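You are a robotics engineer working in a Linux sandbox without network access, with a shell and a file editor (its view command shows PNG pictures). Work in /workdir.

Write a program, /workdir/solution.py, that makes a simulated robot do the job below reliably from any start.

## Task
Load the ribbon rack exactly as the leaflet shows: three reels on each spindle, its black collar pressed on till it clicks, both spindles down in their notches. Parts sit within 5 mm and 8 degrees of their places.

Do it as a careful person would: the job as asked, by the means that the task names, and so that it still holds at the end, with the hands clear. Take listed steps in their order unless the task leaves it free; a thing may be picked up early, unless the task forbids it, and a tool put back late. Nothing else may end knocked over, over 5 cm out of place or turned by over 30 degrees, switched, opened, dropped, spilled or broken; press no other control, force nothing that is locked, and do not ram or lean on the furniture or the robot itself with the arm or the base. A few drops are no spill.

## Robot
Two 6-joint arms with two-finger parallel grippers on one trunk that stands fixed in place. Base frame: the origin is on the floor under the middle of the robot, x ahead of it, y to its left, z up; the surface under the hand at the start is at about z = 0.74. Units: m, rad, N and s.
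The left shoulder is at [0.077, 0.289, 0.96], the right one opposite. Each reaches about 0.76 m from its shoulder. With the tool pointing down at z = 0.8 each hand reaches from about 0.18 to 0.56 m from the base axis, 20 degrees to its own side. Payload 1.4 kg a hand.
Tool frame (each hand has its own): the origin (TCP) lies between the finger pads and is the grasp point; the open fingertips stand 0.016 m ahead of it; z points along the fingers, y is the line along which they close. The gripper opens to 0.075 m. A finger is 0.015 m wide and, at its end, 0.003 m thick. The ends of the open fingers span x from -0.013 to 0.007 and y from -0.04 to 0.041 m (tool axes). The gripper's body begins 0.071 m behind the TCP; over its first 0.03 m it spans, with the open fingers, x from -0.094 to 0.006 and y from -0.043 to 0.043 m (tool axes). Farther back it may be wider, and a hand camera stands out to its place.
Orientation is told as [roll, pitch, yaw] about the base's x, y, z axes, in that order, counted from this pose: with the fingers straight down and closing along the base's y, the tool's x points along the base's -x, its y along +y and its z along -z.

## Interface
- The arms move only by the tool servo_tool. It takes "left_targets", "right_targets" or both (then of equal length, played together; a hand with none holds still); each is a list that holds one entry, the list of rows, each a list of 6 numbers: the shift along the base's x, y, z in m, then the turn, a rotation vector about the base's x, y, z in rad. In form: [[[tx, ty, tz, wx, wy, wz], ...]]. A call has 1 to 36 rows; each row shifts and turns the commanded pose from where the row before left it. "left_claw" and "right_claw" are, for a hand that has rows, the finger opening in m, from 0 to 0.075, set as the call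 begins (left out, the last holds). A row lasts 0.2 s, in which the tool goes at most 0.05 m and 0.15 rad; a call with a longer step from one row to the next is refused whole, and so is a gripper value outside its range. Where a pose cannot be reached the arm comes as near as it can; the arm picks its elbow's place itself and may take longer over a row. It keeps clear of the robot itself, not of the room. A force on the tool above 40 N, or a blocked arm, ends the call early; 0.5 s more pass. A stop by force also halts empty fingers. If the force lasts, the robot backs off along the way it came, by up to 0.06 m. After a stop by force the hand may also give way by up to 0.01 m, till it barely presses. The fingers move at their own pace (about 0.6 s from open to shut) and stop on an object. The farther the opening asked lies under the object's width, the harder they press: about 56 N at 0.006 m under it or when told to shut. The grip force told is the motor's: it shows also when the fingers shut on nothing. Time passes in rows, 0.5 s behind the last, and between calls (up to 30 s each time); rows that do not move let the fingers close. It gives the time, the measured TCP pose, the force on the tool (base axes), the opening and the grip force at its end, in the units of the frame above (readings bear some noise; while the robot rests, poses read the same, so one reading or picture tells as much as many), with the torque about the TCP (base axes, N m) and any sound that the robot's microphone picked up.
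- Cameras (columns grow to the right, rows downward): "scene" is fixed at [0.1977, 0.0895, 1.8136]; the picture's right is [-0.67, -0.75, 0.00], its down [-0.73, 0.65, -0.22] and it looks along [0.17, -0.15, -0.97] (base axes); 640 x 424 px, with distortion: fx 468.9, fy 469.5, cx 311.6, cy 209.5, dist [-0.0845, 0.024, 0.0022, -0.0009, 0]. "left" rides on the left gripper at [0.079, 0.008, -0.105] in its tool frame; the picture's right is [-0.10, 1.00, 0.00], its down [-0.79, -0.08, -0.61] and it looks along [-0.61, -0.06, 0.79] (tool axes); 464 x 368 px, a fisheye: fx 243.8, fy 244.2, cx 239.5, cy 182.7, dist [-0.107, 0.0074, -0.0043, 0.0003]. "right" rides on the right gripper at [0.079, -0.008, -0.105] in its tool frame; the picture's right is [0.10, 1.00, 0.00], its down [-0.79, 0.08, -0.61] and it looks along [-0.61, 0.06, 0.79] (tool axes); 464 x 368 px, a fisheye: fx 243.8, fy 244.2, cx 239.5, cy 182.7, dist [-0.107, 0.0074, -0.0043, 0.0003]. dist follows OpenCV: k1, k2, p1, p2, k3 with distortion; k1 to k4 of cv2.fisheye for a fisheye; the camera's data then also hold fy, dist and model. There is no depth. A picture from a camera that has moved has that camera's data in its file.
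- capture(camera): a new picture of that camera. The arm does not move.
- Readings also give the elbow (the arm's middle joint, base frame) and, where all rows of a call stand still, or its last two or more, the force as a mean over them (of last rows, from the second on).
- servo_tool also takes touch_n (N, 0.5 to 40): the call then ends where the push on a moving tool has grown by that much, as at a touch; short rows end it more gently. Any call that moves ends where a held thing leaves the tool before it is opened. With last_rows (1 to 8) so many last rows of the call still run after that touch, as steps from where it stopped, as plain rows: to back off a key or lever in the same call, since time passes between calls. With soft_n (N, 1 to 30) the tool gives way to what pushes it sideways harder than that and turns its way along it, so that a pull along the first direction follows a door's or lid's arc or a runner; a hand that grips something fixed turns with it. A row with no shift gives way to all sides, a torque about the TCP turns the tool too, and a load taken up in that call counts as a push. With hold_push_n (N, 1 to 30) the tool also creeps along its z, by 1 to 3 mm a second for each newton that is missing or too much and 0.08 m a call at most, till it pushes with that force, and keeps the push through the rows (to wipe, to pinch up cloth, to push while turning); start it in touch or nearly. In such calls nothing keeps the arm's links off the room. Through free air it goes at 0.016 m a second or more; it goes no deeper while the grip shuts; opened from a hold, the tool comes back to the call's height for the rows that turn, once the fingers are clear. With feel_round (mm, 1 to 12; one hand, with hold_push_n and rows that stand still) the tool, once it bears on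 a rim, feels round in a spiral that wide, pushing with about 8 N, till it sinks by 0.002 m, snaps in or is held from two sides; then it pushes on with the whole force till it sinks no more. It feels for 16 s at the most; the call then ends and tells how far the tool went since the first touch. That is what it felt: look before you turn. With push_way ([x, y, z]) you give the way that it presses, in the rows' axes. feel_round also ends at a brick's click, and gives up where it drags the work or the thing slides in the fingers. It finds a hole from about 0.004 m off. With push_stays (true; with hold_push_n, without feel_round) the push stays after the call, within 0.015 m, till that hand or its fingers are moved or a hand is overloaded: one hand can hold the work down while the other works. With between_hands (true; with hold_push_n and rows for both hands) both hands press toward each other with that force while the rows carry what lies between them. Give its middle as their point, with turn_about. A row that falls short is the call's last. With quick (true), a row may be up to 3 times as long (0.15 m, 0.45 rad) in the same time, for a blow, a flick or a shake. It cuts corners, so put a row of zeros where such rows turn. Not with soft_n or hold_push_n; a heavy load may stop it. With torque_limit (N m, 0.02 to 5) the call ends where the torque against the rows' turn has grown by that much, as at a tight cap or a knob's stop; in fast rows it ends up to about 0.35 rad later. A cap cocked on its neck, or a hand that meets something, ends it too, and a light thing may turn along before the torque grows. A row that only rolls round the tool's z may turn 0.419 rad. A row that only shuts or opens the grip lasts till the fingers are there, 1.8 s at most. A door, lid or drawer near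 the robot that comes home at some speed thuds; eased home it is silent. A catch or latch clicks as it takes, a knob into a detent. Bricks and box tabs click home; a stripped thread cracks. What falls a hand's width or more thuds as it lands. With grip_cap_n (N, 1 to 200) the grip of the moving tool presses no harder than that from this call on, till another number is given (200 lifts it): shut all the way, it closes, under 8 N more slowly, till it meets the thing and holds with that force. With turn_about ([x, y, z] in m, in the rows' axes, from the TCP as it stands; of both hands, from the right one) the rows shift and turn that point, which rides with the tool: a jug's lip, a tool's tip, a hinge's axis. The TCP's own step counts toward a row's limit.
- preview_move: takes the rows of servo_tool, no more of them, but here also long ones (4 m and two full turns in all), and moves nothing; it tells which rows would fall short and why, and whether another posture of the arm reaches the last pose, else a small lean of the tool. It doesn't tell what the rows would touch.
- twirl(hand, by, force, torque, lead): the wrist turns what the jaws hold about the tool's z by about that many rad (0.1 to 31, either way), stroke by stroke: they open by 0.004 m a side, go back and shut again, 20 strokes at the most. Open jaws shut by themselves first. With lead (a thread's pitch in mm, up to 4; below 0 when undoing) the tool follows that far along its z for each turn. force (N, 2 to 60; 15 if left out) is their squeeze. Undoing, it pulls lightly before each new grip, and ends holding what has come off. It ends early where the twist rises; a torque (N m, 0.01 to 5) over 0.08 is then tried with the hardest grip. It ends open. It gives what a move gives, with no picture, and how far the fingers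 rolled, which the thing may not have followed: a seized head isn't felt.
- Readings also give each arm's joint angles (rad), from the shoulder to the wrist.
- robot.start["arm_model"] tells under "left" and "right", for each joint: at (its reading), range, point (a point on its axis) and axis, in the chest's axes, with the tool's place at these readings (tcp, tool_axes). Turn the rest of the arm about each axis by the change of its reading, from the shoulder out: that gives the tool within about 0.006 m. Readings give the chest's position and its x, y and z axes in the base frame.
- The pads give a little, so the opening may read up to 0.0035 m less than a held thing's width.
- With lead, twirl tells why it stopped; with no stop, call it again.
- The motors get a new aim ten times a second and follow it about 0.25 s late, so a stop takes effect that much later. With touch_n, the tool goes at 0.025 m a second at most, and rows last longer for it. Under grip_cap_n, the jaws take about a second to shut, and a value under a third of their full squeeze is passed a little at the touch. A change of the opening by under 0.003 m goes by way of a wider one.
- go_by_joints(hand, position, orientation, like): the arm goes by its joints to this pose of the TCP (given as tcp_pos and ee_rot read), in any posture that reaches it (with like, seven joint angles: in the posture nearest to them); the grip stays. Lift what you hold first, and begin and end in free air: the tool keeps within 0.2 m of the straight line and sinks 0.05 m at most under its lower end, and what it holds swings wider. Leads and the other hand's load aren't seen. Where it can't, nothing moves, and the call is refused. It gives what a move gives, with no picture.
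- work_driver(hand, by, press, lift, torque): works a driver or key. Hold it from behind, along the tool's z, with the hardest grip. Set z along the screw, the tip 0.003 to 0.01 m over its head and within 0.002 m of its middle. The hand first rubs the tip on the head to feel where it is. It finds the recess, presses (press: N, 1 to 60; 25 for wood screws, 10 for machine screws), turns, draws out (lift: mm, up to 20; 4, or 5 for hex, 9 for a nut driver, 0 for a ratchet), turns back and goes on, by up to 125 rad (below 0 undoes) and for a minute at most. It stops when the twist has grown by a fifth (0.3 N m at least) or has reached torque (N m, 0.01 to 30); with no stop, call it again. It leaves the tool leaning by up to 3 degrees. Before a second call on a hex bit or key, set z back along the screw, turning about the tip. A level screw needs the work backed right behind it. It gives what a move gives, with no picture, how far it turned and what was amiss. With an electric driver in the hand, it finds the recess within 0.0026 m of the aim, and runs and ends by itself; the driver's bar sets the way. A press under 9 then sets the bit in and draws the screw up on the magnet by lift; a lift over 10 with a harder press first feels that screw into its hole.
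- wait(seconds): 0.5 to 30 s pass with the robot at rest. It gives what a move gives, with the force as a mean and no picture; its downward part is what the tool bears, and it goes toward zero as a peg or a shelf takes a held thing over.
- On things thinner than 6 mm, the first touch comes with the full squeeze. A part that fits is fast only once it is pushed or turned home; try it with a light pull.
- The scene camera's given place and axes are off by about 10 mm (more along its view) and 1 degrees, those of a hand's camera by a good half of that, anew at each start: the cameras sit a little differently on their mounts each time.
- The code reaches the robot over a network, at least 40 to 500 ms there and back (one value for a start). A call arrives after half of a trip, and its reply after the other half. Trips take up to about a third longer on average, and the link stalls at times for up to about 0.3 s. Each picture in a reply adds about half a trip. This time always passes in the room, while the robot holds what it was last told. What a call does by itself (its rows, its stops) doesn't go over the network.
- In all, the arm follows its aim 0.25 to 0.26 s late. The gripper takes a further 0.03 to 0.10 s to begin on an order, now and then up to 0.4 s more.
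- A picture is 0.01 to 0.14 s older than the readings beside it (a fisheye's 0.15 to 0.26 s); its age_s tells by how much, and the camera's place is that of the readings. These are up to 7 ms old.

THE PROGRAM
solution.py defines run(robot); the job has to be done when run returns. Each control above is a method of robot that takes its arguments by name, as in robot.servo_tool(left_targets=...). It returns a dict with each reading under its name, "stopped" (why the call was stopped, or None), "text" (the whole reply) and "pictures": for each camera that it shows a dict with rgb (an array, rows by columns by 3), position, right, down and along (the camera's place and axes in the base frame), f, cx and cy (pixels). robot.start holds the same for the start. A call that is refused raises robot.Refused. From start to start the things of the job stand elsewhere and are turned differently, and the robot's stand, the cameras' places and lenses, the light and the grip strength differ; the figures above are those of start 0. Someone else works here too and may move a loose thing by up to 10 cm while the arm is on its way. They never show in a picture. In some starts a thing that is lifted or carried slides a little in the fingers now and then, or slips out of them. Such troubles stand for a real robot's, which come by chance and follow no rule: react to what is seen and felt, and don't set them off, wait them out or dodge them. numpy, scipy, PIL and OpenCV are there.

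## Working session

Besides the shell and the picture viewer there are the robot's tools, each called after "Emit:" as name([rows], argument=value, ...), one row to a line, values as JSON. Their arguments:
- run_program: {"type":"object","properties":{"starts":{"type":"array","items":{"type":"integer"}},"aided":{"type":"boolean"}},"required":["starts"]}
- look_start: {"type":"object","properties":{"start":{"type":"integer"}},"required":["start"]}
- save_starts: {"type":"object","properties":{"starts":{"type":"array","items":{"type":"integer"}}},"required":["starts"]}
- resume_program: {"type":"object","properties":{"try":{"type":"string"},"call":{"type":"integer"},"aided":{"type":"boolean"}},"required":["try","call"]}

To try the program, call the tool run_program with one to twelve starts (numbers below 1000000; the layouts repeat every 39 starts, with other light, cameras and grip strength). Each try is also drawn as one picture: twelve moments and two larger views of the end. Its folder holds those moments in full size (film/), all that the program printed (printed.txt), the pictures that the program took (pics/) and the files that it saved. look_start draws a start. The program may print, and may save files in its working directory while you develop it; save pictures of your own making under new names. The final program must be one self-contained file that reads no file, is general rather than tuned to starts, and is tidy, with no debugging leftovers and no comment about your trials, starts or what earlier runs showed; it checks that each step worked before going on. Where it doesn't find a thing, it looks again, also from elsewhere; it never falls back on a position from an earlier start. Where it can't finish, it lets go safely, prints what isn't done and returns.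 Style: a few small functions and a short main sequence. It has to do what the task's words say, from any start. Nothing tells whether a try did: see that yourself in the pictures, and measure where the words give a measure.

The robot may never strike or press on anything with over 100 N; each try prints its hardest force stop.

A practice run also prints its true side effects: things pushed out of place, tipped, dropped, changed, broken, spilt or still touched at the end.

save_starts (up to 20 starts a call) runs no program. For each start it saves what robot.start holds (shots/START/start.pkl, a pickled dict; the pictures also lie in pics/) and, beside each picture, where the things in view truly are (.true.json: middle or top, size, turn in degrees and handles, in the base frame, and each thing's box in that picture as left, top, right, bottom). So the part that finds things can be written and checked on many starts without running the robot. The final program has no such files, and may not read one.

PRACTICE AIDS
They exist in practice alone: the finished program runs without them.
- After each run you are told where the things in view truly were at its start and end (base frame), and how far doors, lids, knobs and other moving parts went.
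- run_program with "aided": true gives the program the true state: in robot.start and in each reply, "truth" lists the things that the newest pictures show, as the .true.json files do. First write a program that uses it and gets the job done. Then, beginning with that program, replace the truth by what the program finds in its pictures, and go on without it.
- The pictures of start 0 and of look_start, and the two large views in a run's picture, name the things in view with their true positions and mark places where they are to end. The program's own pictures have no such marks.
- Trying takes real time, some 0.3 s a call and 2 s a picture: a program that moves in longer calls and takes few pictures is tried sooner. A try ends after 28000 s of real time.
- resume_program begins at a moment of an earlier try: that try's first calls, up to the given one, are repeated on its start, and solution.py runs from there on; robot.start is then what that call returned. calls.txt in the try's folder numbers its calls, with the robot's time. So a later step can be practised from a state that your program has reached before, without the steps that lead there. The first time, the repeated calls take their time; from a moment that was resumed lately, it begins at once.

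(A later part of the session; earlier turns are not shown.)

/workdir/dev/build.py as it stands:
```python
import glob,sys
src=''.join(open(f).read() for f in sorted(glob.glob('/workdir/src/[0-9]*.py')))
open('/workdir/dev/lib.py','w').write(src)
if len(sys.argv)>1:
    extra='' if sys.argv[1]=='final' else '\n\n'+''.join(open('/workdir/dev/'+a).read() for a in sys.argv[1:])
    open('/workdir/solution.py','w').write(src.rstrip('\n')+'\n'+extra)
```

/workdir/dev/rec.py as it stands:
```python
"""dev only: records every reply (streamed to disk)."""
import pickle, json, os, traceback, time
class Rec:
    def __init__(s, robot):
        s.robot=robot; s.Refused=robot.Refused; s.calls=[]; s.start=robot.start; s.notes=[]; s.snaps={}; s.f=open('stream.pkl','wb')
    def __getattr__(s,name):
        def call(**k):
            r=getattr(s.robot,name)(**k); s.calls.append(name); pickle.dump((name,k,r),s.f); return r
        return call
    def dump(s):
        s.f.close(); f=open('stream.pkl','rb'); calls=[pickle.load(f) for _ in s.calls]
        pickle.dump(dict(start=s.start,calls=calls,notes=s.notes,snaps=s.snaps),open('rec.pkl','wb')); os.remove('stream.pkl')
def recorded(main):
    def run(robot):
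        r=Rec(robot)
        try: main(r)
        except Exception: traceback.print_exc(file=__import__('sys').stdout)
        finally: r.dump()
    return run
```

Emit:
run_program(starts=[141,147,148,149,150,151,152,153,154,155,156,157], aided=true)

```text
start 141: the program ran to its end; ended at 638 s after 316 calls; force stops 0; side effects: none; picture: runs/033_start141/film.png
truly, at the start (base frame, m): wooden spindle middle [0.356, -0.119, 0.814], turned -94.0 degrees; red ribbon reel middle [0.463, -0.214, 0.76], turned -132.0 degrees; white ribbon reel middle [0.304, 0.244, 0.76], turned 171.0 degrees; green ribbon reel middle [0.219, 0.013, 0.76], turned 137.0 degrees; wooden spindle middle [0.342, -0.325, 0.804], turned -32.0 degrees; blue ribbon reel middle [0.21, -0.237, 0.76], turned 149.0 degrees; yellow ribbon reel middle [0.438, 0.171, 0.76], turned -8.0 degrees; pink ribbon reel middle [0.472, -0.12, 0.76], turned -43.0 degrees; black collar middle [0.221, 0.353, 0.755], turned 110.0 degrees; black collar middle [0.225, -0.334, 0.746], turned 166.0 degrees; ribbon rack middle [0.36, 0.035, 0.796], turned -90.0 degrees; ribbon project board middle [0.34, 0.035, 0.754], turned -90.0 degrees; ribbon leaflet middle [0.658, 0.033, 0.873], turned -91.0 degrees
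truly, at the end (base frame, m): wooden spindle middle [0.319, 0.035, 0.805], turned -1.0 degrees; red ribbon reel middle [0.319, 0.057, 0.804], turned 0.0 degrees; white ribbon reel middle [0.319, 0.034, 0.804], turned 0.0 degrees; green ribbon reel middle [0.32, 0.012, 0.804], turned 0.0 degrees; wooden spindle middle [0.4, 0.036, 0.831], turned -180.0 degrees; blue ribbon reel middle [0.401, 0.058, 0.83], turned -180.0 degrees; yellow ribbon reel middle [0.401, 0.035, 0.83], turned 180.0 degrees; pink ribbon reel middle [0.4, 0.012, 0.83], turned 180.0 degrees; black collar middle [0.4, -0.005, 0.831], turned -180.0 degrees; black collar middle [0.319, -0.006, 0.805], turned -180.0 degrees

start 147: the program ran to its end; ended at 834 s after 389 calls; force stops 0; side effects: none; picture: runs/033_start147/film.png
truly, at the start (base frame, m): wooden spindle middle [0.378, 0.355, 0.813], turned -84.0 degrees; red ribbon reel middle [0.454, -0.172, 0.76], turned 151.0 degrees; white ribbon reel middle [0.201, 0.136, 0.76], turned -55.0 degrees; green ribbon reel middle [0.286, 0.355, 0.76], turned 116.0 degrees; wooden spindle middle [0.419, -0.089, 0.813], turned -135.0 degrees; blue ribbon reel middle [0.432, -0.28, 0.756], turned -118.0 degrees; yellow ribbon reel middle [0.474, 0.344, 0.76], turned -132.0 degrees; pink ribbon reel middle [0.277, -0.265, 0.758], turned 2.0 degrees; black collar middle [0.218, 0.261, 0.755], turned 14.0 degrees; black collar middle [0.234, -0.19, 0.755], turned -133.0 degrees; ribbon rack middle [0.36, 0.085, 0.796], turned -90.0 degrees; ribbon project board middle [0.34, 0.085, 0.754], turned -90.0 degrees
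truly, at the end (base frame, m): wooden spindle middle [0.4, 0.086, 0.831], turned 0.0 degrees; red ribbon reel middle [0.32, 0.108, 0.804], turned 0.0 degrees; white ribbon reel middle [0.32, 0.085, 0.804], turned 0.0 degrees; green ribbon reel middle [0.32, 0.062, 0.804], turned 180.0 degrees; wooden spindle middle [0.32, 0.085, 0.805], turned 0.0 degrees; blue ribbon reel middle [0.399, 0.109, 0.83], turned 180.0 degrees; yellow ribbon reel middle [0.4, 0.086, 0.83], turned -1.0 degrees; pink ribbon reel middle [0.399, 0.063, 0.83], turned 179.0 degrees; black collar middle [0.4, 0.046, 0.831], turned -180.0 degrees; black collar middle [0.32, 0.045, 0.805], turned 0.0 degrees; ribbon rack middle [0.36, 0.085, 0.796], turned -90.0 degrees

start 148: the program ran to its end; ended at 588 s after 313 calls; force stops 0; side effects: none; picture: runs/033_start148/film.png
truly, at the start (base frame, m): wooden spindle middle [0.486, 0.052, 0.813], turned -121.0 degrees; red ribbon reel middle [0.487, -0.352, 0.76], turned 174.0 degrees; white ribbon reel middle [0.214, 0.113, 0.76], turned -144.0 degrees; green ribbon reel middle [0.274, 0.011, 0.76], turned -20.0 degrees; wooden spindle middle [0.214, -0.402, 0.813], turned 7.0 degrees; blue ribbon reel middle [0.296, -0.39, 0.76], turned 45.0 degrees; yellow ribbon reel middle [0.393, 0.177, 0.76], turned -118.0 degrees; pink ribbon reel middle [0.435, -0.49, 0.751], turned 3.0 degrees; black collar middle [0.203, -0.23, 0.755], turned -72.0 degrees; black collar middle [0.361, -0.306, 0.755], turned 130.0 degrees; ribbon rack middle [0.36, -0.115, 0.796], turned -90.0 degrees; ribbon project board middle [0.34, -0.115, 0.754], turned -90.0 degrees; ribbon leaflet middle [0.677, -0.094, 0.873], turned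 -101.0 degrees
truly, at the end (base frame, m): wooden spindle middle [0.4, -0.114, 0.831], turned 0.0 degrees; red ribbon reel middle [0.321, -0.091, 0.804], turned 0.0 degrees; white ribbon reel middle [0.321, -0.114, 0.804], turned 0.0 degrees; green ribbon reel middle [0.321, -0.136, 0.804], turned 180.0 degrees; wooden spindle middle [0.321, -0.114, 0.805], turned 180.0 degrees; blue ribbon reel middle [0.4, -0.092, 0.83], turned 180.0 degrees; yellow ribbon reel middle [0.4, -0.114, 0.83], turned -1.0 degrees; pink ribbon reel middle [0.4, -0.136, 0.83], turned 180.0 degrees; black collar middle [0.4, -0.154, 0.831], turned 180.0 degrees; black collar middle [0.321, -0.154, 0.805], turned 0.0 degrees; ribbon rack middle [0.36, -0.115, 0.796], turned -90.0 degrees; ribbon project board middle [0.34, -0.115, 0.754], turned -90.0 degrees

start 149: the program ran to its end; ended at 582 s after 314 calls; force stops 0; side effects: none; picture: runs/033_start149/film.png
truly, at the start (base frame, m): wooden spindle middle [0.234, -0.054, 0.813], turned -10.0 degrees; red ribbon reel middle [0.224, -0.318, 0.76], turned -101.0 degrees; white ribbon reel middle [0.275, 0.273, 0.76], turned -112.0 degrees; green ribbon reel middle [0.407, 0.262, 0.76], turned -14.0 degrees; wooden spindle middle [0.34, -0.383, 0.804], turned 71.0 degrees; blue ribbon reel middle [0.497, -0.177, 0.758], turned -84.0 degrees; yellow ribbon reel middle [0.484, 0.181, 0.76], turned -13.0 degrees; pink ribbon reel middle [0.415, -0.295, 0.76], turned 177.0 degrees; black collar middle [0.423, -0.138, 0.755], turned -152.0 degrees; black collar middle [0.2, 0.1, 0.755], turned 99.0 degrees; ribbon rack middle [0.36, -0.015, 0.796], turned -90.0 degrees; ribbon project board middle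 [0.34, -0.015, 0.754], turned -90.0 degrees; ribbon leaflet middle [0.672, -0.067, 0.873], turned -92.0 degrees
truly, at the end (base frame, m): wooden spindle middle [0.32, -0.015, 0.805], turned 180.0 degrees; red ribbon reel middle [0.32, 0.008, 0.804], turned 0.0 degrees; white ribbon reel middle [0.32, -0.016, 0.804], turned 0.0 degrees; green ribbon reel middle [0.319, -0.038, 0.804], turned 180.0 degrees; wooden spindle middle [0.4, -0.016, 0.831], turned 0.0 degrees; blue ribbon reel middle [0.399, 0.007, 0.83], turned -179.0 degrees; yellow ribbon reel middle [0.4, -0.016, 0.83], turned -180.0 degrees; pink ribbon reel middle [0.4, -0.039, 0.83], turned 0.0 degrees; black collar middle [0.32, -0.055, 0.805], turned 180.0 degrees; black collar middle [0.4, -0.056, 0.831], turned -180.0 degrees

start 150: the program ran to its end; ended at 732 s after 369 calls; force stops 0; side effects: none; picture: runs/033_start150/film.png
truly, at the start (base frame, m): wooden spindle middle [0.359, 0.102, 0.813], turned -90.0 degrees; red ribbon reel middle [0.546, -0.353, 0.759], turned -20.0 degrees; white ribbon reel middle [0.3, 0.195, 0.76], turned -35.0 degrees; green ribbon reel middle [0.535, 0.065, 0.76], turned -65.0 degrees; wooden spindle middle [0.525, -0.093, 0.813], turned 103.0 degrees; blue ribbon reel middle [0.281, -0.26, 0.76], turned 2.0 degrees; yellow ribbon reel middle [0.444, 0.293, 0.756], turned 178.0 degrees; pink ribbon reel middle [0.274, -0.121, 0.76], turned 107.0 degrees; black collar middle [0.233, 0.013, 0.752], turned 121.0 degrees; black collar middle [0.458, -0.165, 0.755], turned -102.0 degrees; ribbon rack middle [0.41, -0.065, 0.796], turned -90.0 degrees; ribbon project board middle [0.39, -0.065, 0.754], turned -90.0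 degrees
truly, at the end (base frame, m): wooden spindle middle [0.45, -0.065, 0.831], turned 0.0 degrees; red ribbon reel middle [0.37, -0.043, 0.804], turned -180.0 degrees; white ribbon reel middle [0.369, -0.066, 0.804], turned 180.0 degrees; green ribbon reel middle [0.37, -0.089, 0.804], turned 0.0 degrees; wooden spindle middle [0.37, -0.065, 0.805], turned 0.0 degrees; blue ribbon reel middle [0.45, -0.042, 0.83], turned 180.0 degrees; yellow ribbon reel middle [0.45, -0.066, 0.83], turned 180.0 degrees; pink ribbon reel middle [0.45, -0.088, 0.83], turned 180.0 degrees; black collar middle [0.45, -0.105, 0.831], turned 180.0 degrees; black collar middle [0.369, -0.106, 0.805], turned 180.0 degrees

start 151: the program ran to its end; ended at 591 s after 334 calls; force stops 0; side effects: none; picture: runs/033_start151/film.png
truly, at the start (base frame, m): wooden spindle middle [0.266, 0.277, 0.813], turned -26.0 degrees; red ribbon reel middle [0.358, -0.162, 0.76], turned 13.0 degrees; white ribbon reel middle [0.497, 0.343, 0.76], turned -161.0 degrees; green ribbon reel middle [0.399, 0.279, 0.76], turned 101.0 degrees; wooden spindle middle [0.531, -0.296, 0.813], turned -91.0 degrees; blue ribbon reel middle [0.274, 0.082, 0.76], turned -179.0 degrees; yellow ribbon reel middle [0.493, 0.184, 0.76], turned 21.0 degrees; pink ribbon reel middle [0.39, -0.33, 0.756], turned 38.0 degrees; black collar middle [0.342, 0.206, 0.755], turned 162.0 degrees; black collar middle [0.235, -0.162, 0.753], turned -81.0 degrees; ribbon rack middle [0.41, 0.035, 0.796], turned -90.0 degrees; ribbon project board middle [0.39, 0.035, 0.754], turned -90.0 degrees
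truly, at the end (base frame, m): wooden spindle middle [0.45, 0.035, 0.831], turned 180.0 degrees; red ribbon reel middle [0.37, 0.059, 0.804], turned 0.0 degrees; white ribbon reel middle [0.37, 0.037, 0.804], turned 0.0 degrees; green ribbon reel middle [0.37, 0.015, 0.804], turned -180.0 degrees; wooden spindle middle [0.37, 0.036, 0.805], turned -180.0 degrees; blue ribbon reel middle [0.45, 0.057, 0.83], turned 0.0 degrees; yellow ribbon reel middle [0.45, 0.034, 0.83], turned 180.0 degrees; pink ribbon reel middle [0.45, 0.012, 0.83], turned 0.0 degrees; black collar middle [0.45, -0.005, 0.831], turned 0.0 degrees; black collar middle [0.37, -0.004, 0.805], turned 0.0 degrees

start 152: the program ran to its end; ended at 624 s after 320 calls; force stops 0; side effects: none; picture: runs/033_start152/film.png
truly, at the start (base frame, m): wooden spindle middle [0.551, -0.095, 0.804], turned -12.0 degrees; red ribbon reel middle [0.29, -0.395, 0.76], turned 151.0 degrees; white ribbon reel middle [0.265, 0.074, 0.76], turned 9.0 degrees; green ribbon reel middle [0.281, 0.201, 0.76], turned -66.0 degrees; wooden spindle middle [0.495, 0.075, 0.813], turned -18.0 degrees; blue ribbon reel middle [0.471, -0.457, 0.751], turned -78.0 degrees; yellow ribbon reel middle [0.456, 0.187, 0.76], turned -147.0 degrees; pink ribbon reel middle [0.463, -0.306, 0.76], turned -147.0 degrees; black collar middle [0.292, 0.002, 0.755], turned -115.0 degrees; black collar middle [0.528, 0.015, 0.755], turned 86.0 degrees; ribbon rack middle [0.41, -0.065, 0.796], turned -90.0 degrees; ribbon project board middle [0.39, -0.065, 0.754], turned -90.0 degrees
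truly, at the end (base frame, m): wooden spindle middle [0.37, -0.066, 0.805], turned 180.0 degrees; red ribbon reel middle [0.37, -0.044, 0.804], turned 0.0 degrees; white ribbon reel middle [0.369, -0.066, 0.804], turned 180.0 degrees; green ribbon reel middle [0.37, -0.089, 0.804], turned 0.0 degrees; wooden spindle middle [0.45, -0.065, 0.831], turned 180.0 degrees; blue ribbon reel middle [0.449, -0.042, 0.83], turned -180.0 degrees; yellow ribbon reel middle [0.449, -0.065, 0.83], turned 0.0 degrees; pink ribbon reel middle [0.45, -0.087, 0.83], turned 0.0 degrees; black collar middle [0.37, -0.106, 0.805], turned 0.0 degrees; black collar middle [0.45, -0.105, 0.831], turned 180.0 degrees

start 153: the program ran to its end; ended at 1011 s after 523 calls; force stops 0; side effects: none; picture: runs/033_start153/film.png
truly, at the start (base frame, m): wooden spindle middle [0.294, 0.246, 0.813], turned 87.0 degrees; red ribbon reel middle [0.307, -0.026, 0.76], turned 83.0 degrees; white ribbon reel middle [0.599, 0.033, 0.758], turned -90.0 degrees; green ribbon reel middle [0.447, 0.242, 0.76], turned -149.0 degrees; wooden spindle middle [0.493, 0.155, 0.813], turned 106.0 degrees; blue ribbon reel middle [0.514, -0.186, 0.76], turned -174.0 degrees; yellow ribbon reel middle [0.584, 0.309, 0.76], turned 106.0 degrees; pink ribbon reel middle [0.637, -0.28, 0.751], turned -99.0 degrees; black collar middle [0.417, 0.406, 0.746], turned -94.0 degrees; black collar middle [0.357, -0.345, 0.746], turned 159.0 degrees; ribbon rack middle [0.46, 0.035, 0.796], turned -90.0 degrees; ribbon project board middle [0.44, 0.035, 0.754], turned -90.0 degrees
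truly, at the end (base frame, m): wooden spindle middle [0.5, 0.035, 0.831], turned -180.0 degrees; red ribbon reel middle [0.42, 0.057, 0.804], turned 180.0 degrees; white ribbon reel middle [0.42, 0.034, 0.804], turned 180.0 degrees; green ribbon reel middle [0.42, 0.011, 0.804], turned 0.0 degrees; wooden spindle middle [0.42, 0.034, 0.805], turned 180.0 degrees; blue ribbon reel middle [0.499, 0.057, 0.83], turned 0.0 degrees; yellow ribbon reel middle [0.5, 0.035, 0.83], turned 180.0 degrees; pink ribbon reel middle [0.499, 0.012, 0.83], turned 180.0 degrees; black collar middle [0.5, -0.005, 0.831], turned -180.0 degrees; black collar middle [0.42, -0.006, 0.805], turned 0.0 degrees

start 154: the program ran to its end; ended at 628 s after 369 calls; force stops 0; side effects: none; picture: runs/033_start154/film.png
truly, at the start (base frame, m): wooden spindle middle [0.354, 0.268, 0.76], turned -176.0 degrees; red ribbon reel middle [0.289, -0.26, 0.76], turned -62.0 degrees; white ribbon reel middle [0.27, 0.061, 0.76], turned -88.0 degrees; green ribbon reel middle [0.457, 0.316, 0.76], turned 146.0 degrees; wooden spindle middle [0.248, -0.174, 0.813], turned 116.0 degrees; blue ribbon reel middle [0.565, -0.322, 0.751], turned -168.0 degrees; yellow ribbon reel middle [0.282, 0.354, 0.76], turned 112.0 degrees; pink ribbon reel middle [0.447, -0.342, 0.751], turned -156.0 degrees; black collar middle [0.538, 0.116, 0.755], turned 31.0 degrees; black collar middle [0.457, -0.192, 0.755], turned -175.0 degrees; ribbon rack middle [0.41, 0.035, 0.796], turned -90.0 degrees; ribbon project board middle [0.39, 0.035, 0.754], turned -90.0 degrees; ribbon leaflet middle [0.675, 0.071, 0.873], turned -90.0 degrees
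truly, at the end (base frame, m): wooden spindle middle [0.45, 0.034, 0.831], turned -1.0 degrees; red ribbon reel middle [0.37, 0.058, 0.804], turned -180.0 degrees; white ribbon reel middle [0.37, 0.035, 0.804], turned 0.0 degrees; green ribbon reel middle [0.37, 0.013, 0.804], turned -180.0 degrees; wooden spindle middle [0.37, 0.035, 0.805], turned 0.0 degrees; blue ribbon reel middle [0.45, 0.057, 0.83], turned 0.0 degrees; yellow ribbon reel middle [0.45, 0.033, 0.83], turned 180.0 degrees; pink ribbon reel middle [0.45, 0.011, 0.83], turned -180.0 degrees; black collar middle [0.45, -0.006, 0.831], turned -180.0 degrees; black collar middle [0.37, -0.005, 0.805], turned 0.0 degrees

start 155: the program ran to its end; ended at 772 s after 411 calls; force stops 0; side effects: none; picture: runs/033_start155/film.png
truly, at the start (base frame, m): wooden spindle middle [0.543, 0.046, 0.76], turned -106.0 degrees; red ribbon reel middle [0.6, -0.414, 0.757], turned -62.0 degrees; white ribbon reel middle [0.299, -0.054, 0.76], turned 118.0 degrees; green ribbon reel middle [0.405, 0.215, 0.76], turned 57.0 degrees; wooden spindle middle [0.622, -0.339, 0.804], turned 66.0 degrees; blue ribbon reel middle [0.506, -0.251, 0.76], turned -112.0 degrees; yellow ribbon reel middle [0.497, 0.283, 0.758], turned -103.0 degrees; pink ribbon reel middle [0.314, -0.288, 0.76], turned -80.0 degrees; black collar middle [0.302, 0.064, 0.755], turned -124.0 degrees; black collar middle [0.414, -0.265, 0.755], turned 50.0 degrees; ribbon rack middle [0.46, -0.065, 0.796], turned -90.0 degrees; ribbon project board middle [0.44, -0.065, 0.754], turned -90.0 degrees; ribbon leaflet middle [0.721, 0.046, 0.873], turned -90.0 degrees
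truly, at the end (base frame, m): wooden spindle middle [0.5, -0.065, 0.831], turned 180.0 degrees; red ribbon reel middle [0.42, -0.041, 0.804], turned -180.0 degrees; white ribbon reel middle [0.42, -0.064, 0.804], turned 0.0 degrees; green ribbon reel middle [0.421, -0.086, 0.804], turned -180.0 degrees; wooden spindle middle [0.421, -0.064, 0.805], turned 0.0 degrees; blue ribbon reel middle [0.5, -0.042, 0.83], turned 0.0 degrees; yellow ribbon reel middle [0.5, -0.066, 0.83], turned -180.0 degrees; pink ribbon reel middle [0.5, -0.088, 0.83], turned 180.0 degrees; black collar middle [0.5, -0.105, 0.831], turned 0.0 degrees; black collar middle [0.421, -0.104, 0.805], turned -180.0 degrees

start 156: the program ran to its end; ended at 616 s after 359 calls; force stops 0; side effects: none; picture: runs/033_start156/film.png
truly, at the start (base frame, m): wooden spindle middle [0.572, -0.164, 0.813], turned -146.0 degrees; red ribbon reel middle [0.511, -0.248, 0.76], turned -153.0 degrees; white ribbon reel middle [0.349, 0.089, 0.76], turned -21.0 degrees; green ribbon reel middle [0.435, 0.333, 0.751], turned 128.0 degrees; wooden spindle middle [0.296, 0.01, 0.813], turned -131.0 degrees; blue ribbon reel middle [0.295, -0.322, 0.76], turned -165.0 degrees; yellow ribbon reel middle [0.486, 0.22, 0.76], turned -112.0 degrees; pink ribbon reel middle [0.6, -0.339, 0.758], turned -66.0 degrees; black collar middle [0.328, -0.055, 0.755], turned -161.0 degrees; black collar middle [0.415, -0.233, 0.755], turned -88.0 degrees; ribbon rack middle [0.46, -0.065, 0.796], turned -90.0 degrees; ribbon project board middle [0.44, -0.065, 0.754], turned -90.0 degrees
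truly, at the end (base frame, m): wooden spindle middle [0.419, -0.064, 0.805], turned 0.0 degrees; red ribbon reel middle [0.419, -0.042, 0.804], turned -180.0 degrees; white ribbon reel middle [0.419, -0.065, 0.804], turned -180.0 degrees; green ribbon reel middle [0.42, -0.087, 0.804], turned 0.0 degrees; blue ribbon reel middle [0.5, -0.041, 0.83], turned -180.0 degrees; yellow ribbon reel middle [0.5, -0.065, 0.83], turned 0.0 degrees; pink ribbon reel middle [0.5, -0.087, 0.83], turned -180.0 degrees; black collar middle [0.5, -0.104, 0.831], turned 0.0 degrees; black collar middle [0.419, -0.104, 0.805], turned 0.0 degrees

start 157: the program ran to its end; ended at 823 s after 380 calls; force stops 0; side effects: none; picture: runs/033_start157/film.png
truly, at the start (base frame, m): wooden spindle middle [0.239, 0.209, 0.813], turned -118.0 degrees; red ribbon reel middle [0.218, -0.262, 0.76], turned -128.0 degrees; white ribbon reel middle [0.406, 0.242, 0.76], turned -165.0 degrees; green ribbon reel middle [0.216, -0.09, 0.76], turned 64.0 degrees; wooden spindle middle [0.345, 0.117, 0.813], turned 179.0 degrees; blue ribbon reel middle [0.372, -0.463, 0.751], turned -168.0 degrees; yellow ribbon reel middle [0.213, 0.104, 0.76], turned 51.0 degrees; pink ribbon reel middle [0.47, -0.308, 0.76], turned -31.0 degrees; black collar middle [0.496, 0.201, 0.753], turned 11.0 degrees; black collar middle [0.291, -0.185, 0.755], turned -77.0 degrees; ribbon rack middle [0.36, -0.065, 0.796], turned -90.0 degrees; ribbon project board middle [0.34, -0.065, 0.754], turned -90.0 degrees; ribbon leaflet middle [0.663, -0.047, 0.873], turned -98.0 degrees
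truly, at the end (base frame, m): wooden spindle middle [0.4, -0.066, 0.831], turned 0.0 degrees; red ribbon reel middle [0.32, -0.042, 0.804], turned 0.0 degrees; white ribbon reel middle [0.32, -0.066, 0.804], turned 0.0 degrees; green ribbon reel middle [0.32, -0.088, 0.804], turned -180.0 degrees; wooden spindle middle [0.32, -0.065, 0.805], turned 0.0 degrees; blue ribbon reel middle [0.4, -0.043, 0.83], turned 0.0 degrees; yellow ribbon reel middle [0.4, -0.066, 0.83], turned 180.0 degrees; pink ribbon reel middle [0.4, -0.089, 0.83], turned 180.0 degrees; black collar middle [0.4, -0.106, 0.831], turned -180.0 degrees; black collar middle [0.32, -0.105, 0.805], turned -180.0 degrees
```

```bash
cd /workdir && python3 dev/sum.py "033*" 2>&1 | cut -c1-220
```

```text
== 033_start141 layout 24 OK | 316   638s  | takes 15 | pecks 1 | snaps 2
    287   585s the spindle part lies otherwise than planned.
== 033_start147 layout 30 OK | 389   833s  | takes 14 | pecks 10 whi@81:9xl99 | snaps 2
== 033_start148 layout 31 OK | 313   588s  | takes 15 | pecks 0 | snaps 2
== 033_start149 layout 32 OK | 314   582s  | takes 14 | pecks 3 yel@188:3xl99 | snaps 2
    245   425s the collar part lies otherwise than planned.
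== 033_start150 layout 33 OK | 369   731s  | takes 16 | pecks 2 | snaps 2
== 033_start151 layout 34 OK | 334   591s  | takes 15 | pecks 6 | snaps 2
    127   256s the collar part is not where it was.
== 033_start152 layout 35 OK | 320   624s  | takes 13 | pecks 5 whi@66:4xr99 | snaps 2
== 033_start153 layout 36 OK | 523  1010s  | takes 18 | pecks 21 red@73:7xr99 whi@138:7xr99 | snaps 2
     26    88s the white part cannot be left there as it is held.
    287   551s the spindle part lies otherwise than planned.
== 033_start154 layout 37 OK | 369   627s  | takes 13 | pecks 10 whi@70:7xr99 | snaps 2
== 033_start155 layout 38 OK | 411   772s  | takes 16 | pecks 7 | snaps 2
    237   465s the spindle part is not where it was.
    293   575s the yellow part cannot be left there as it is held.
== 033_start156 layout 0 OK | 359   616s  | takes 17 | pecks 4 whi@84:4xr99 | snaps 2
     55   110s the red part is not where it was.
== 033_start157 layout 1 OK | 380   823s  | takes 17 | pecks 3 | snaps 2
```

View /workdir/runs/033_start156/film.png

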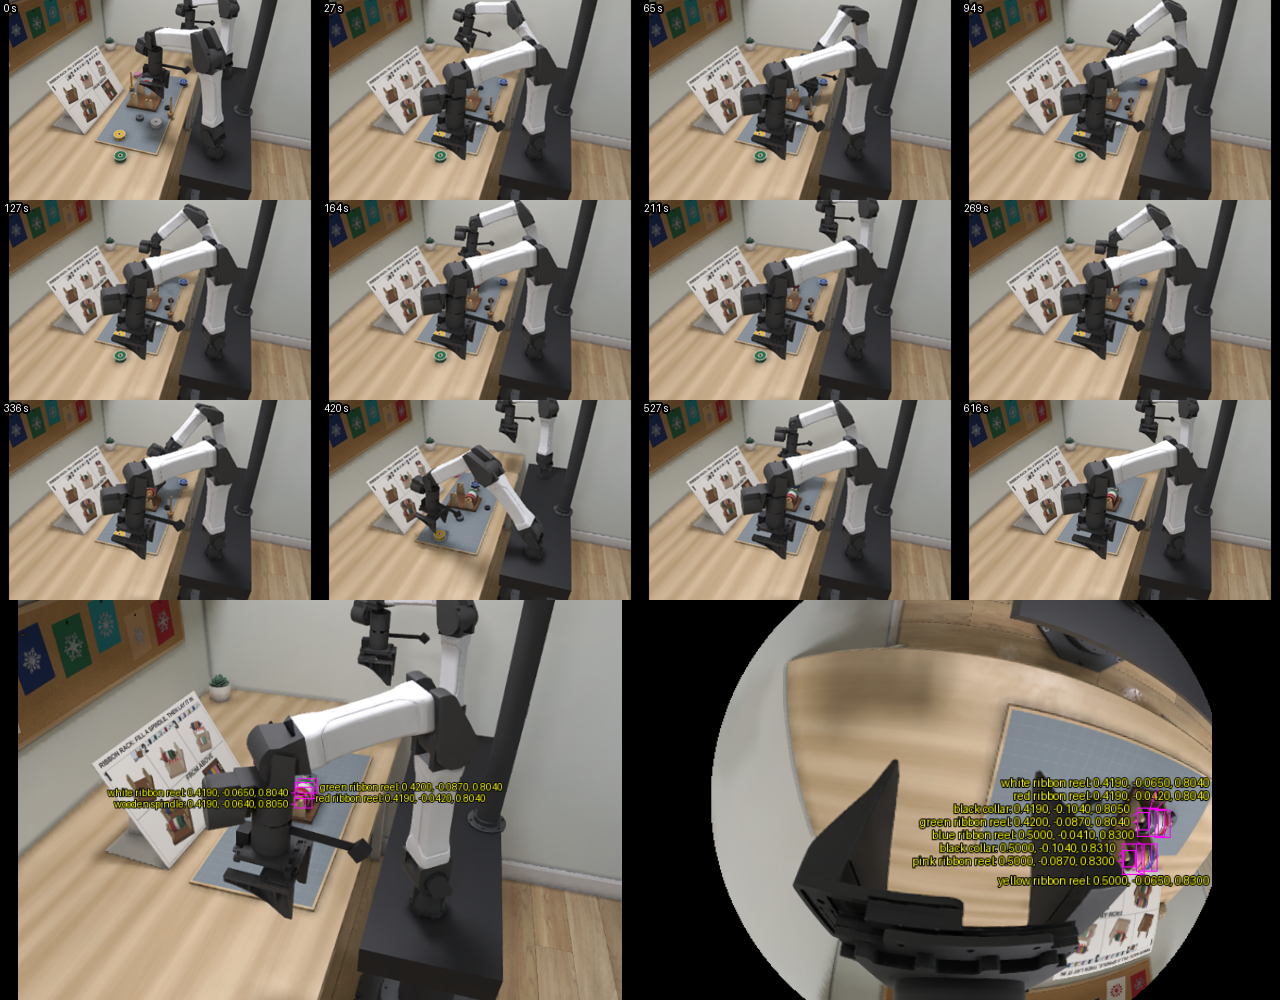

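```bash
cd /workdir && python3 dev/build.py final && wc -l solution.py && awk 'length>120' solution.py | wc -l && grep -n -i "truth\|open(\|debug\|pickle\|start [0-9]\|layout\|TODO" solution.py | head; sed -n 1,420p solution.py
```

```text
1716 solution.py
0
"""Load the ribbon rack: fill each spindle in a socket of the board, then lay it in its notches.

All places are in the board's frame: origin in the middle of the mat, x away from the
robot, y to the left, z up. Every hand picture is matched to the board, which tells
where that hand truly is; parts are then measured by fitting their outlines.
"""
from collections import namedtuple
from contextlib import contextmanager
from functools import lru_cache
from operator import itemgetter

import cv2
import numpy as np
from scipy.spatial import ConvexHull
from scipy.spatial.transform import Rotation

X, Y, Z = np.eye(3)
DEG = np.pi / 180


class Setback(Exception):
    """A step did not work; the scene has to be looked at afresh."""


# ---------------------------------------------------------------- poses and solids

def pose(place=(0, 0, 0), turn=(0, 0, 0)):
    """4x4 pose from a place and a rotation vector. Like its kin below, it also takes stacks."""
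    place, turn = np.broadcast_arrays(place, turn)
    matrix = np.tile(np.eye(4), turn.shape[:-1] + (1, 1))
    matrix.reshape(-1, 4, 4)[:, :3, :3] = Rotation.from_rotvec(1.0 * turn.reshape(-1, 3)).as_matrix()
    matrix[..., :3, 3] = place
    return matrix


def inverse(frame):
    return np.linalg.inv(frame)


def apply(frame, points):
    result = np.atleast_2d(points) @ frame[..., :3, :3].swapaxes(-1, -2) + frame[..., None, :3, 3]
    return result if np.ndim(points) > 1 else result[..., 0, :]


def moved(frame, step):
    """The frame shifted by step[:3] and turned about its own origin by step[3:]."""
    result = pose(turn=step[..., 3:]) @ frame
    result[..., :3, 3] = frame[..., :3, 3] + step[..., :3]
    return result


def step_between(start, goal):
    """The step that moves start onto goal."""
    turn = Rotation.from_matrix(goal[..., :3, :3] @ start[..., :3, :3].swapaxes(-1, -2))
    return np.concatenate([goal[..., :3, 3] - start[..., :3, 3], turn.as_rotvec()], -1)


def norm(vectors):
    return np.linalg.norm(vectors, axis=-1)


def unit(vectors):
    return vectors / (norm(vectors)[..., None] + 1e-12)


def angle(a, b):
    return np.arccos(np.clip(unit(a) @ unit(b), -1, 1))


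def pointed(frame, axis):
    """The frame turned the shortest way till its z lies along the axis."""
    about = unit(np.cross(frame[:3, 2], axis) + 1e-9 * frame[:3, 0])
    return moved(frame, np.r_[0, 0, 0, about * angle(frame[:3, 2], axis)])


def mesh(*axes):
    return np.stack(np.meshgrid(*axes, indexing='ij'), -1).reshape(-1, len(axes))


def ring(count):
    turn = np.arange(count) * 2 * np.pi / count
    return np.c_[np.cos(turn), np.sin(turn), np.zeros(count)]


def hull(points):
    """A convex solid, as the planes (normal, offset) that bound it."""
    return np.unique(ConvexHull(points).equations.round(6), axis=0)


def cylinder(low, high, radius):
    return hull(np.vstack([ring(16) * radius + low * Z, ring(16) * radius + high * Z]))


def placed(frame, solids):
    back = inverse(frame)
    return [solid @ back for solid in solids]


def distances(points, solids, cap=0.1):
    """How far each point lies outside the nearest solid, up to the cap; negative inside."""
    x, y, z = flat = np.ascontiguousarray(points.reshape(-1, 3).T, np.float32)
    result = np.full(points.shape[:-1], cap, np.float32)
    least = result.reshape(-1)
    for solid in map(np.float32, solids):
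        a, b, c, d = solid[solid[:, 2].argmax()]
        near = np.flatnonzero(a * x + b * y + c * z + d < least)
        for a, b, c, d in solid[np.r_[solid[:, :2].argmax(0), solid[:, :2].argmin(0)]]:
            near = near[a * x[near] + b * y[near] + c * z[near] + d < least[near]]
        least[near] = np.minimum(least[near], (solid[:, :3] @ flat[:, near] + solid[:, 3:]).max(0))
    return result


def hidden(points, eye, solids):
    """Which points have a solid between them and the eye."""
    if not solids or not len(points):
        return np.zeros(len(points), bool)
    planes, firsts = np.vstack(solids), np.cumsum([0] + [len(solid) for solid in solids[:-1]])
    height = (planes[:, :3] @ eye + planes[:, 3] + 0.0003)[:, None]
    rate = planes[:, :3] @ (points - eye).T + 1e-12
    crossing = -height / rate
    enter = np.maximum.reduceat(np.where(rate < 0, crossing, 0), firsts)
    leave = np.minimum.reduceat(np.where(rate > 0, crossing, 1), firsts)
    return (enter < leave).any(0)


# ---------------------------------------------------------------- pictures and edges

# What grows toward the marked side of an edge, as weights of red, green and blue.
BRIGHTER, BLUER, ANY_CHANGE = np.ones(3) / 3, np.array([-1., 0, 1]), np.zeros(3)
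BRIGHT_LINE = np.full(3, np.inf)


class View:
    """A picture and the camera that took it."""

    def __init__(self, picture):
        self.rgb = cv2.GaussianBlur(picture['rgb'].astype(np.float32), (0, 0), 0.6)
        self.logs = np.log(self.rgb + 8)
        self.blueness = cv2.GaussianBlur(self.logs[..., 2] - self.logs[..., 0], (0, 0), 1.5)
        self.glare = np.float32(cv2.erode(self.rgb.min(2), np.ones((5, 5))) > 244)
        self.focal = np.array([picture['f'], picture['fy']])
        self.centre = np.array([picture['cx'], picture['cy']])
        self.dist, self.fisheye = picture['dist'], picture['model'] == 'fisheye'
        axes = np.array([picture['right'], picture['down'], picture['along']]).T
        self.pose = pose(picture['position'], Rotation.from_matrix(axes).as_rotvec())
        self.usable = np.zeros(self.rgb.shape[:2], np.float32)
        self.usable[2:-2, 2:-2] = 1
        if self.fisheye:
            rows, columns = np.indices(self.usable.shape)
            self.usable[np.hypot(columns - self.centre[0], rows - self.centre[1]) > 228] = 0

    @property
    def eye(self):
        return self.pose[:3, 3]

    def project(self, points):
        local, k = (points - self.eye) @ self.pose[:3, :3], self.dist
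        if self.fisheye:
            off_axis = norm(local[..., :2]) + 1e-12
            theta = np.minimum(np.arctan2(off_axis, local[..., 2]), 1.4)
            radius = theta * np.polyval([k[3], k[2], k[1], k[0], 1], theta ** 2)
            return local[..., :2] * (radius / off_axis)[..., None] * self.focal + self.centre
        flat = np.clip(local[..., :2] / np.maximum(local[..., 2:], 1e-3), -1.2, 1.2)
        r2 = (flat ** 2).sum(-1, keepdims=True)
        gain = 1 + r2 * (k[0] + r2 * k[1]) + 2 * (flat @ [k[3], k[2]])[..., None]
        return (flat * gain + r2 * [k[3], k[2]]) * self.focal + self.centre

    def sees(self, points, solids=()):
        seen = sample(self.usable, self.project(points)) > 0.99
        seen[seen] = ~hidden(points[seen], self.eye, solids)
        return seen


def sample(image, pixels):
    """The image's values at these pixels; zero outside it."""
    flat = pixels.reshape(-1, 2).astype(np.float32)
    padded = np.pad(flat, ((0, 1024 - len(flat) % 1024), (0, 0))).reshape(-1, 1024, 2)
    values = cv2.remap(image, padded, None, cv2.INTER_LINEAR).reshape(-1, *image.shape[2:])
    return values[:len(flat)].reshape(pixels.shape[:-1] + image.shape[2:])


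def edge_marks(points, along, side, cue):
    """Marks along an edge: place, direction, a side of it and what to expect there."""
    return np.stack(np.broadcast_arrays(points, along, side, cue), 1).astype(float)


def line_marks(start, end, side, cue, spacing=0.004):
    start, end = np.array(start, float), np.array(end, float)
    count = max(1, int(norm(end - start) / spacing))
    points = start + np.outer((np.arange(count) + 0.5) / count, end - start)
    return edge_marks(points, unit(end - start), side, cue)


def circle_marks(height, radius, cue):
    """Marks round the z axis; the cue tells what grows outward."""
    out = ring(int(np.clip(radius * 2500, 16, 56)))
    return edge_marks(out * radius + height * Z, np.cross(Z, out), out, cue)


def placed_marks(frame, marks):
    result = marks.copy()
    result[:, :3] = marks[:, :3] @ frame[:3, :3].T
    result[:, 0] += frame[:3, 3]
    return result


def find_edges(view, marks, reach):
    """Search across each mark. Gives the pixel found, the way across and its contrast."""
    pixel = view.project(marks[:, 0])
    along = unit(view.project(marks[:, 0] + 1e-4 * marks[:, 1]) - pixel)
    across = along[:, ::-1] * [-1, 1]
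    side = view.project(marks[:, 0] + 1e-4 * marks[:, 2]) - pixel
    across *= np.where((side * across).sum(1, keepdims=True) < 0, -1, 1)
    offsets = np.arange(-reach - 2.5, reach + 2.6, 0.5)
    scan = pixel[:, None] + across[:, None] * offsets[:, None]
    thin = np.isinf(marks[:, 3, :1])
    smear = (along * np.where(thin, 1.5, 0.5))[:, None]
    colour = sum(sample(view.rgb, scan + smear * k) for k in range(-2, 3)) + 40
    colour /= colour.mean(1, keepdims=True)
    change = colour[:, 6:-2] - colour[:, 2:-6]
    cue = np.where(thin, 0, marks[:, 3])[:, None]
    contrast = np.where(cue.any(2), (change * cue).sum(2), norm(change) / 1.7)
    grey = colour.mean(2)
    crest = grey[:, 4:-4] - 0.75 * np.maximum(grey[:, :-8], grey[:, 8:]) \
        - 0.25 * np.minimum(grey[:, :-8], grey[:, 8:])
    contrast = np.where(thin, 6 * crest, contrast)
    usable = sample(view.usable, scan) > 0.99
    usable = usable[:, :-8] & usable[:, 8:]
    before, here, after = contrast[:, :-2], contrast[:, 1:-1], contrast[:, 2:]
    peak = (here >= before) & (here > after) & usable[:, :-2] & usable[:, 2:]
    offsets = offsets[5:-5]
    best = np.arange(len(marks)), (peak * here * np.exp(-0.5 * (offsets / reach) ** 2)).argmax(1)
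    fine = 0.25 * (before - after)[best] / np.minimum((before - 2 * here + after)[best], -1e-9)
    found = pixel + across * (offsets[best[1]] + np.clip(fine, -0.5, 0.5))[:, None]
    return found, across, (peak * here)[best]


def fit(views, marks_in, start, about, spread, reaches, tolerance=0.8):
    """Move a model from its start pose till its marks lie on the pictures' edges.

    marks_in(view, pose) gives the marks in sight. The spread is how far the model may be
    off, along and round the axes of the frame `about`. Gives the pose, how many marks
    found their edge within the tolerance (in pixels) and how many could have.
    """
    step, current, hits, total = np.zeros(6), start, 0, 0
    firmness = np.diag(1 / np.array(spread) ** 2)
    for reach in reaches:
        matches, total, back = [], 0, inverse(current)
        for view in views:
            marks = marks_in(view, current)
            if len(marks):
                total += (sample(view.glare, view.project(marks[:, 0])) < 0.5).sum()
                found, across, contrast = find_edges(view, marks, reach)
                trust = np.clip((contrast - 0.04) / 0.06, 0, 1)
                matches.append((view, apply(back, marks[:, 0]), found, across, trust))
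        for _ in range(4):
            normal, pull, hits = firmness.copy(), -firmness @ step, 0
            pivot = about @ pose(step[:3])
            for view, points, found, across, trust in matches:
                points = apply(current, points)
                pixel = view.project(points)
                miss = ((found - pixel) * across).sum(1)
                slope = np.stack([((view.project(points + 1e-5 * axis) - pixel) * across).sum(1)
                                  for axis in about[:3, :3].T], 1) * 1e5
                slope = np.c_[slope, np.cross(apply(inverse(pivot), points), slope)]
                weight = trust / (1 + (miss / max(reach / 2, 0.8)) ** 2) ** 2 / max(reach / 3, 0.7) ** 2
                normal += slope.T @ (slope * weight[:, None])
                pull += slope.T @ (miss * weight)
                hits += ((abs(miss) < tolerance) & (trust > 0.3)).sum()
            step = step + np.linalg.solve(normal, pull)
            current = about @ pose(step[:3], step[3:]) @ inverse(about) @ start
    return current, hits, total


# ---------------------------------------------------------------- the board and the rack

MAT, BOARD = np.array([0.1437, 0.3337]), np.array([0.15, 0.34, 0])     # half sizes
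TABLE, MAT_OVER_FLOOR = -0.009, 0.749
SOCKETS, SOCKET_TOP = (np.array([0, -0.135, 0]), np.array([0, 0.135, 0])), 0.019
NOTCHES = (np.array([-0.02, 0, 0.0555]), np.array([0.06, 0, 0.0815]))   # the spindles' axes
RACK_FOOT = (-0.062, 0.102), (-0.062, 0.062), (0, 0.0145)
POST_FACES = 0.0481, 0.0573


def post_outline(notch):
    """One half of a post, as (x from the notch, z) from its foot to the notch's floor."""
    top = notch[2] + 0.013
    return [(0.026, RACK_FOOT[2][1]), (0.016, top), (0.0073, top),
            (0.0047, top - 0.004), (0.0047, notch[2] - 0.004), (0, notch[2] - 0.004)]


def post_corners():
    """For each half post, its outline on the inner and on the outer face."""
    return [np.array([[(notch[0] + half * x, side * y, z) for x, z in post_outline(notch)]
                      for y in POST_FACES])
            for notch in NOTCHES for half in (-1, 1) for side in (-1, 1)]


def rack_solids():
    solids = [hull(mesh(*RACK_FOOT))]
    for corners in post_corners():
        solids.append(hull(corners[:, :5].reshape(-1, 3)))
        foot = corners[:, 5] * [1, 1, 0] + RACK_FOOT[2][1] * Z
        solids.append(hull(np.vstack([corners[:, [0, 4, 5]].reshape(-1, 3), foot])))
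    return solids + [placed(pose(socket), [cylinder(0, SOCKET_TOP, 0.02)])[0] for socket in SOCKETS]


def mat_marks():
    corners = np.c_[MAT * [[1, 1], [1, -1], [-1, -1], [-1, 1]], np.zeros(4)]
    return np.vstack([line_marks(a, b, -(a + b), BLUER, 0.006)
                      for a, b in zip(corners, np.roll(corners, 1, 0))])


def grid_marks():
    lines = [((x, -0.33, 0), (x, 0.33, 0), X) for x in np.arange(0.1314, -0.14, -0.0254)]
    lines += [((-0.14, y, 0), (0.14, y, 0), Y) for y in np.arange(0.3213, -0.33, -0.0254)]
    return np.vstack([line_marks(*line, BRIGHT_LINE, 0.008) for line in lines])


def rack_marks():
    marks = [placed_marks(pose(socket), circle_marks(SOCKET_TOP, 0.0045, BRIGHTER)) for socket in SOCKETS]
    for corners in post_corners():
        marks += [line_marks(a, b, Y, ANY_CHANGE) for face in corners for a, b in zip(face[:2], face[1:3])]
        marks += [line_marks(face[3], face[4], Y, ANY_CHANGE) for face in corners]
        marks += [line_marks(*corners[:, k], X, ANY_CHANGE) for k in (1, 2)]
    return np.vstack(marks)


def foot_marks(eye):
    """The outline of the rack's foot against the mat, as seen from the eye."""
    (x0, x1), (y0, y1), (low, high) = RACK_FOOT
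    corners = np.array([(x0, y0, 0), (x1, y0, 0), (x1, y1, 0), (x0, y1, 0)])
    marks = []
    for a, b in zip(corners, np.roll(corners, -1, 0)):
        out = np.cross(b - a, Z)
        height = Z * (low if (eye - a) @ out > 0 else high)
        marks.append(line_marks(a + height, b + height, out, BLUER, 0.005))
    return np.vstack(marks)


GROUND = [np.array([[0, 0, 1, -TABLE]]), hull(mesh((-0.151, 0.151), (-0.341, 0.341), (-0.1, 0)))]
RACK, MAT_MARKS, GRID_MARKS, RACK_MARKS = rack_solids(), mat_marks(), grid_marks(), rack_marks()


# Pairs of points on either side of an outline; the first of each pair looks bluer.
MAT_PROBES = [np.vstack([MAT_MARKS[::6, 0] + unit(MAT_MARKS[::6, 2]) * reach, extra]) for reach, extra in (
    (0.015, mesh([-0.08, 0.02, 0.12], [-0.09, 0.09], [0])),
    (-0.015, mesh([-0.045, 0.02, 0.085], [-0.03, 0.03], [0.014])))]


def blue_rise(view, probes, frames):
    """For each pose of the probes, how much bluer the first of the pairs look."""
    pixels = [view.project(apply(frames, points)) for points in probes]
    both = sample(view.usable, pixels[0]) * sample(view.usable, pixels[1]) > 0.99
    rise = sample(view.blueness, pixels[0]) - sample(view.blueness, pixels[1])
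    return (np.clip(rise, -0.4, 0.4) * both).sum(1)


def search(views, probes, level, best, reach, count):
    """The level pose that suits the probes best, within reach of an (x, y, yaw)."""
    for reach, count in ((np.array(reach), count), (np.array(reach) * 3 / count, 9)):
        guesses = best + mesh(*[np.linspace(-1, 1, count)] * 3) * reach
        frames = pose(guesses * [1, 1, 0] + level * Z, guesses * Z)
        score = sum(blue_rise(view, probes, frames) for view in views)
        best = guesses[score.argmax()]
    return frames[score.argmax()]


def find_board(views):
    """The board's rough pose in the robot's base frame."""
    return search(views, MAT_PROBES, MAT_OVER_FLOOR, (0.45, 0, 0), (0.24, 0.3, 1.1), 23)


def match_board(view, solids, rough):
    """The view's pose as the board in it tells, the edges that bear that out, and those in sight."""
    def outline(view, board):
        marks = np.vstack([MAT_MARKS, foot_marks(apply(inverse(board), view.eye))])
        return in_sight(marks, board)

    def everything(view, board):
        near = GRID_MARKS[norm(GRID_MARKS[:, 0] - view.eye) < min(0.36, 3.5 * view.eye[2])]
        return np.vstack([outline(view, board), in_sight(np.vstack([near, RACK_MARKS]), board)])

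    def in_sight(marks, board):
        marks = marks[~hidden(marks[:, 0], apply(inverse(board), view.eye), RACK + solids)]
        marks = placed_marks(board, marks)
        return marks[view.sees(marks[:, 0])]

    board, about = np.eye(4), pose(view.eye + 0.1 * view.pose[:3, 2])
    if rough:
        turns = mesh(*[np.arange(-10, 11, 2) * DEG] * 3)
        boards = pose(view.eye, turns) @ pose(-view.eye)
        board = boards[blue_rise(view, MAT_PROBES, boards).argmax()] if rough > 1 else board
        board = fit([view], outline, board, about, [0.01 * rough] * 3 + [0.025 * rough] * 3, (10 * rough, 12, 8))[0]
    board = fit([view], outline, board, about, [0.002] * 3 + [0.01] * 3, (6, 3))[0]
    board, hits, total = fit([view], everything, board, about, [0.002] * 3 + [0.01] * 3, (4, 2, 2))
    return inverse(board) @ view.pose, hits, total


def localise(view, solids):
    """Correct the view's pose by matching the board, near by or farther off. Tells whether that worked."""
    best, most = None, 70
    for rough in range(3):
        camera, hits, total = match_board(view, solids, rough)
        if hits > max(1.1 * most, 0.35 * total, 200 * bool(rough)):
            best, most = camera, hits
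            if hits > 0.55 * total:
                break
    view.pose = view.pose if best is None else best
    return best is not None

# ---------------------------------------------------------------- the gripper, in its tool frame

WIDE_OPEN = 0.075
FAR_EDGE = np.array([(4.4, 15), (-4.4, 13.7), (-11.2, 8.8), (-17.7, 1.5), (-33, -16.3),
                     (-46, -29), (-94, -56)]) / 1000             # of a finger's inner face: x, z
RIDGE = np.array([(2.6, 14), (3.9, 7.5), (5.5, -0.3), (7, -10), (8.3, -15), (13, -27),
                  (24.8, -56)]) / 1000                           # of its back: thickness, z
```

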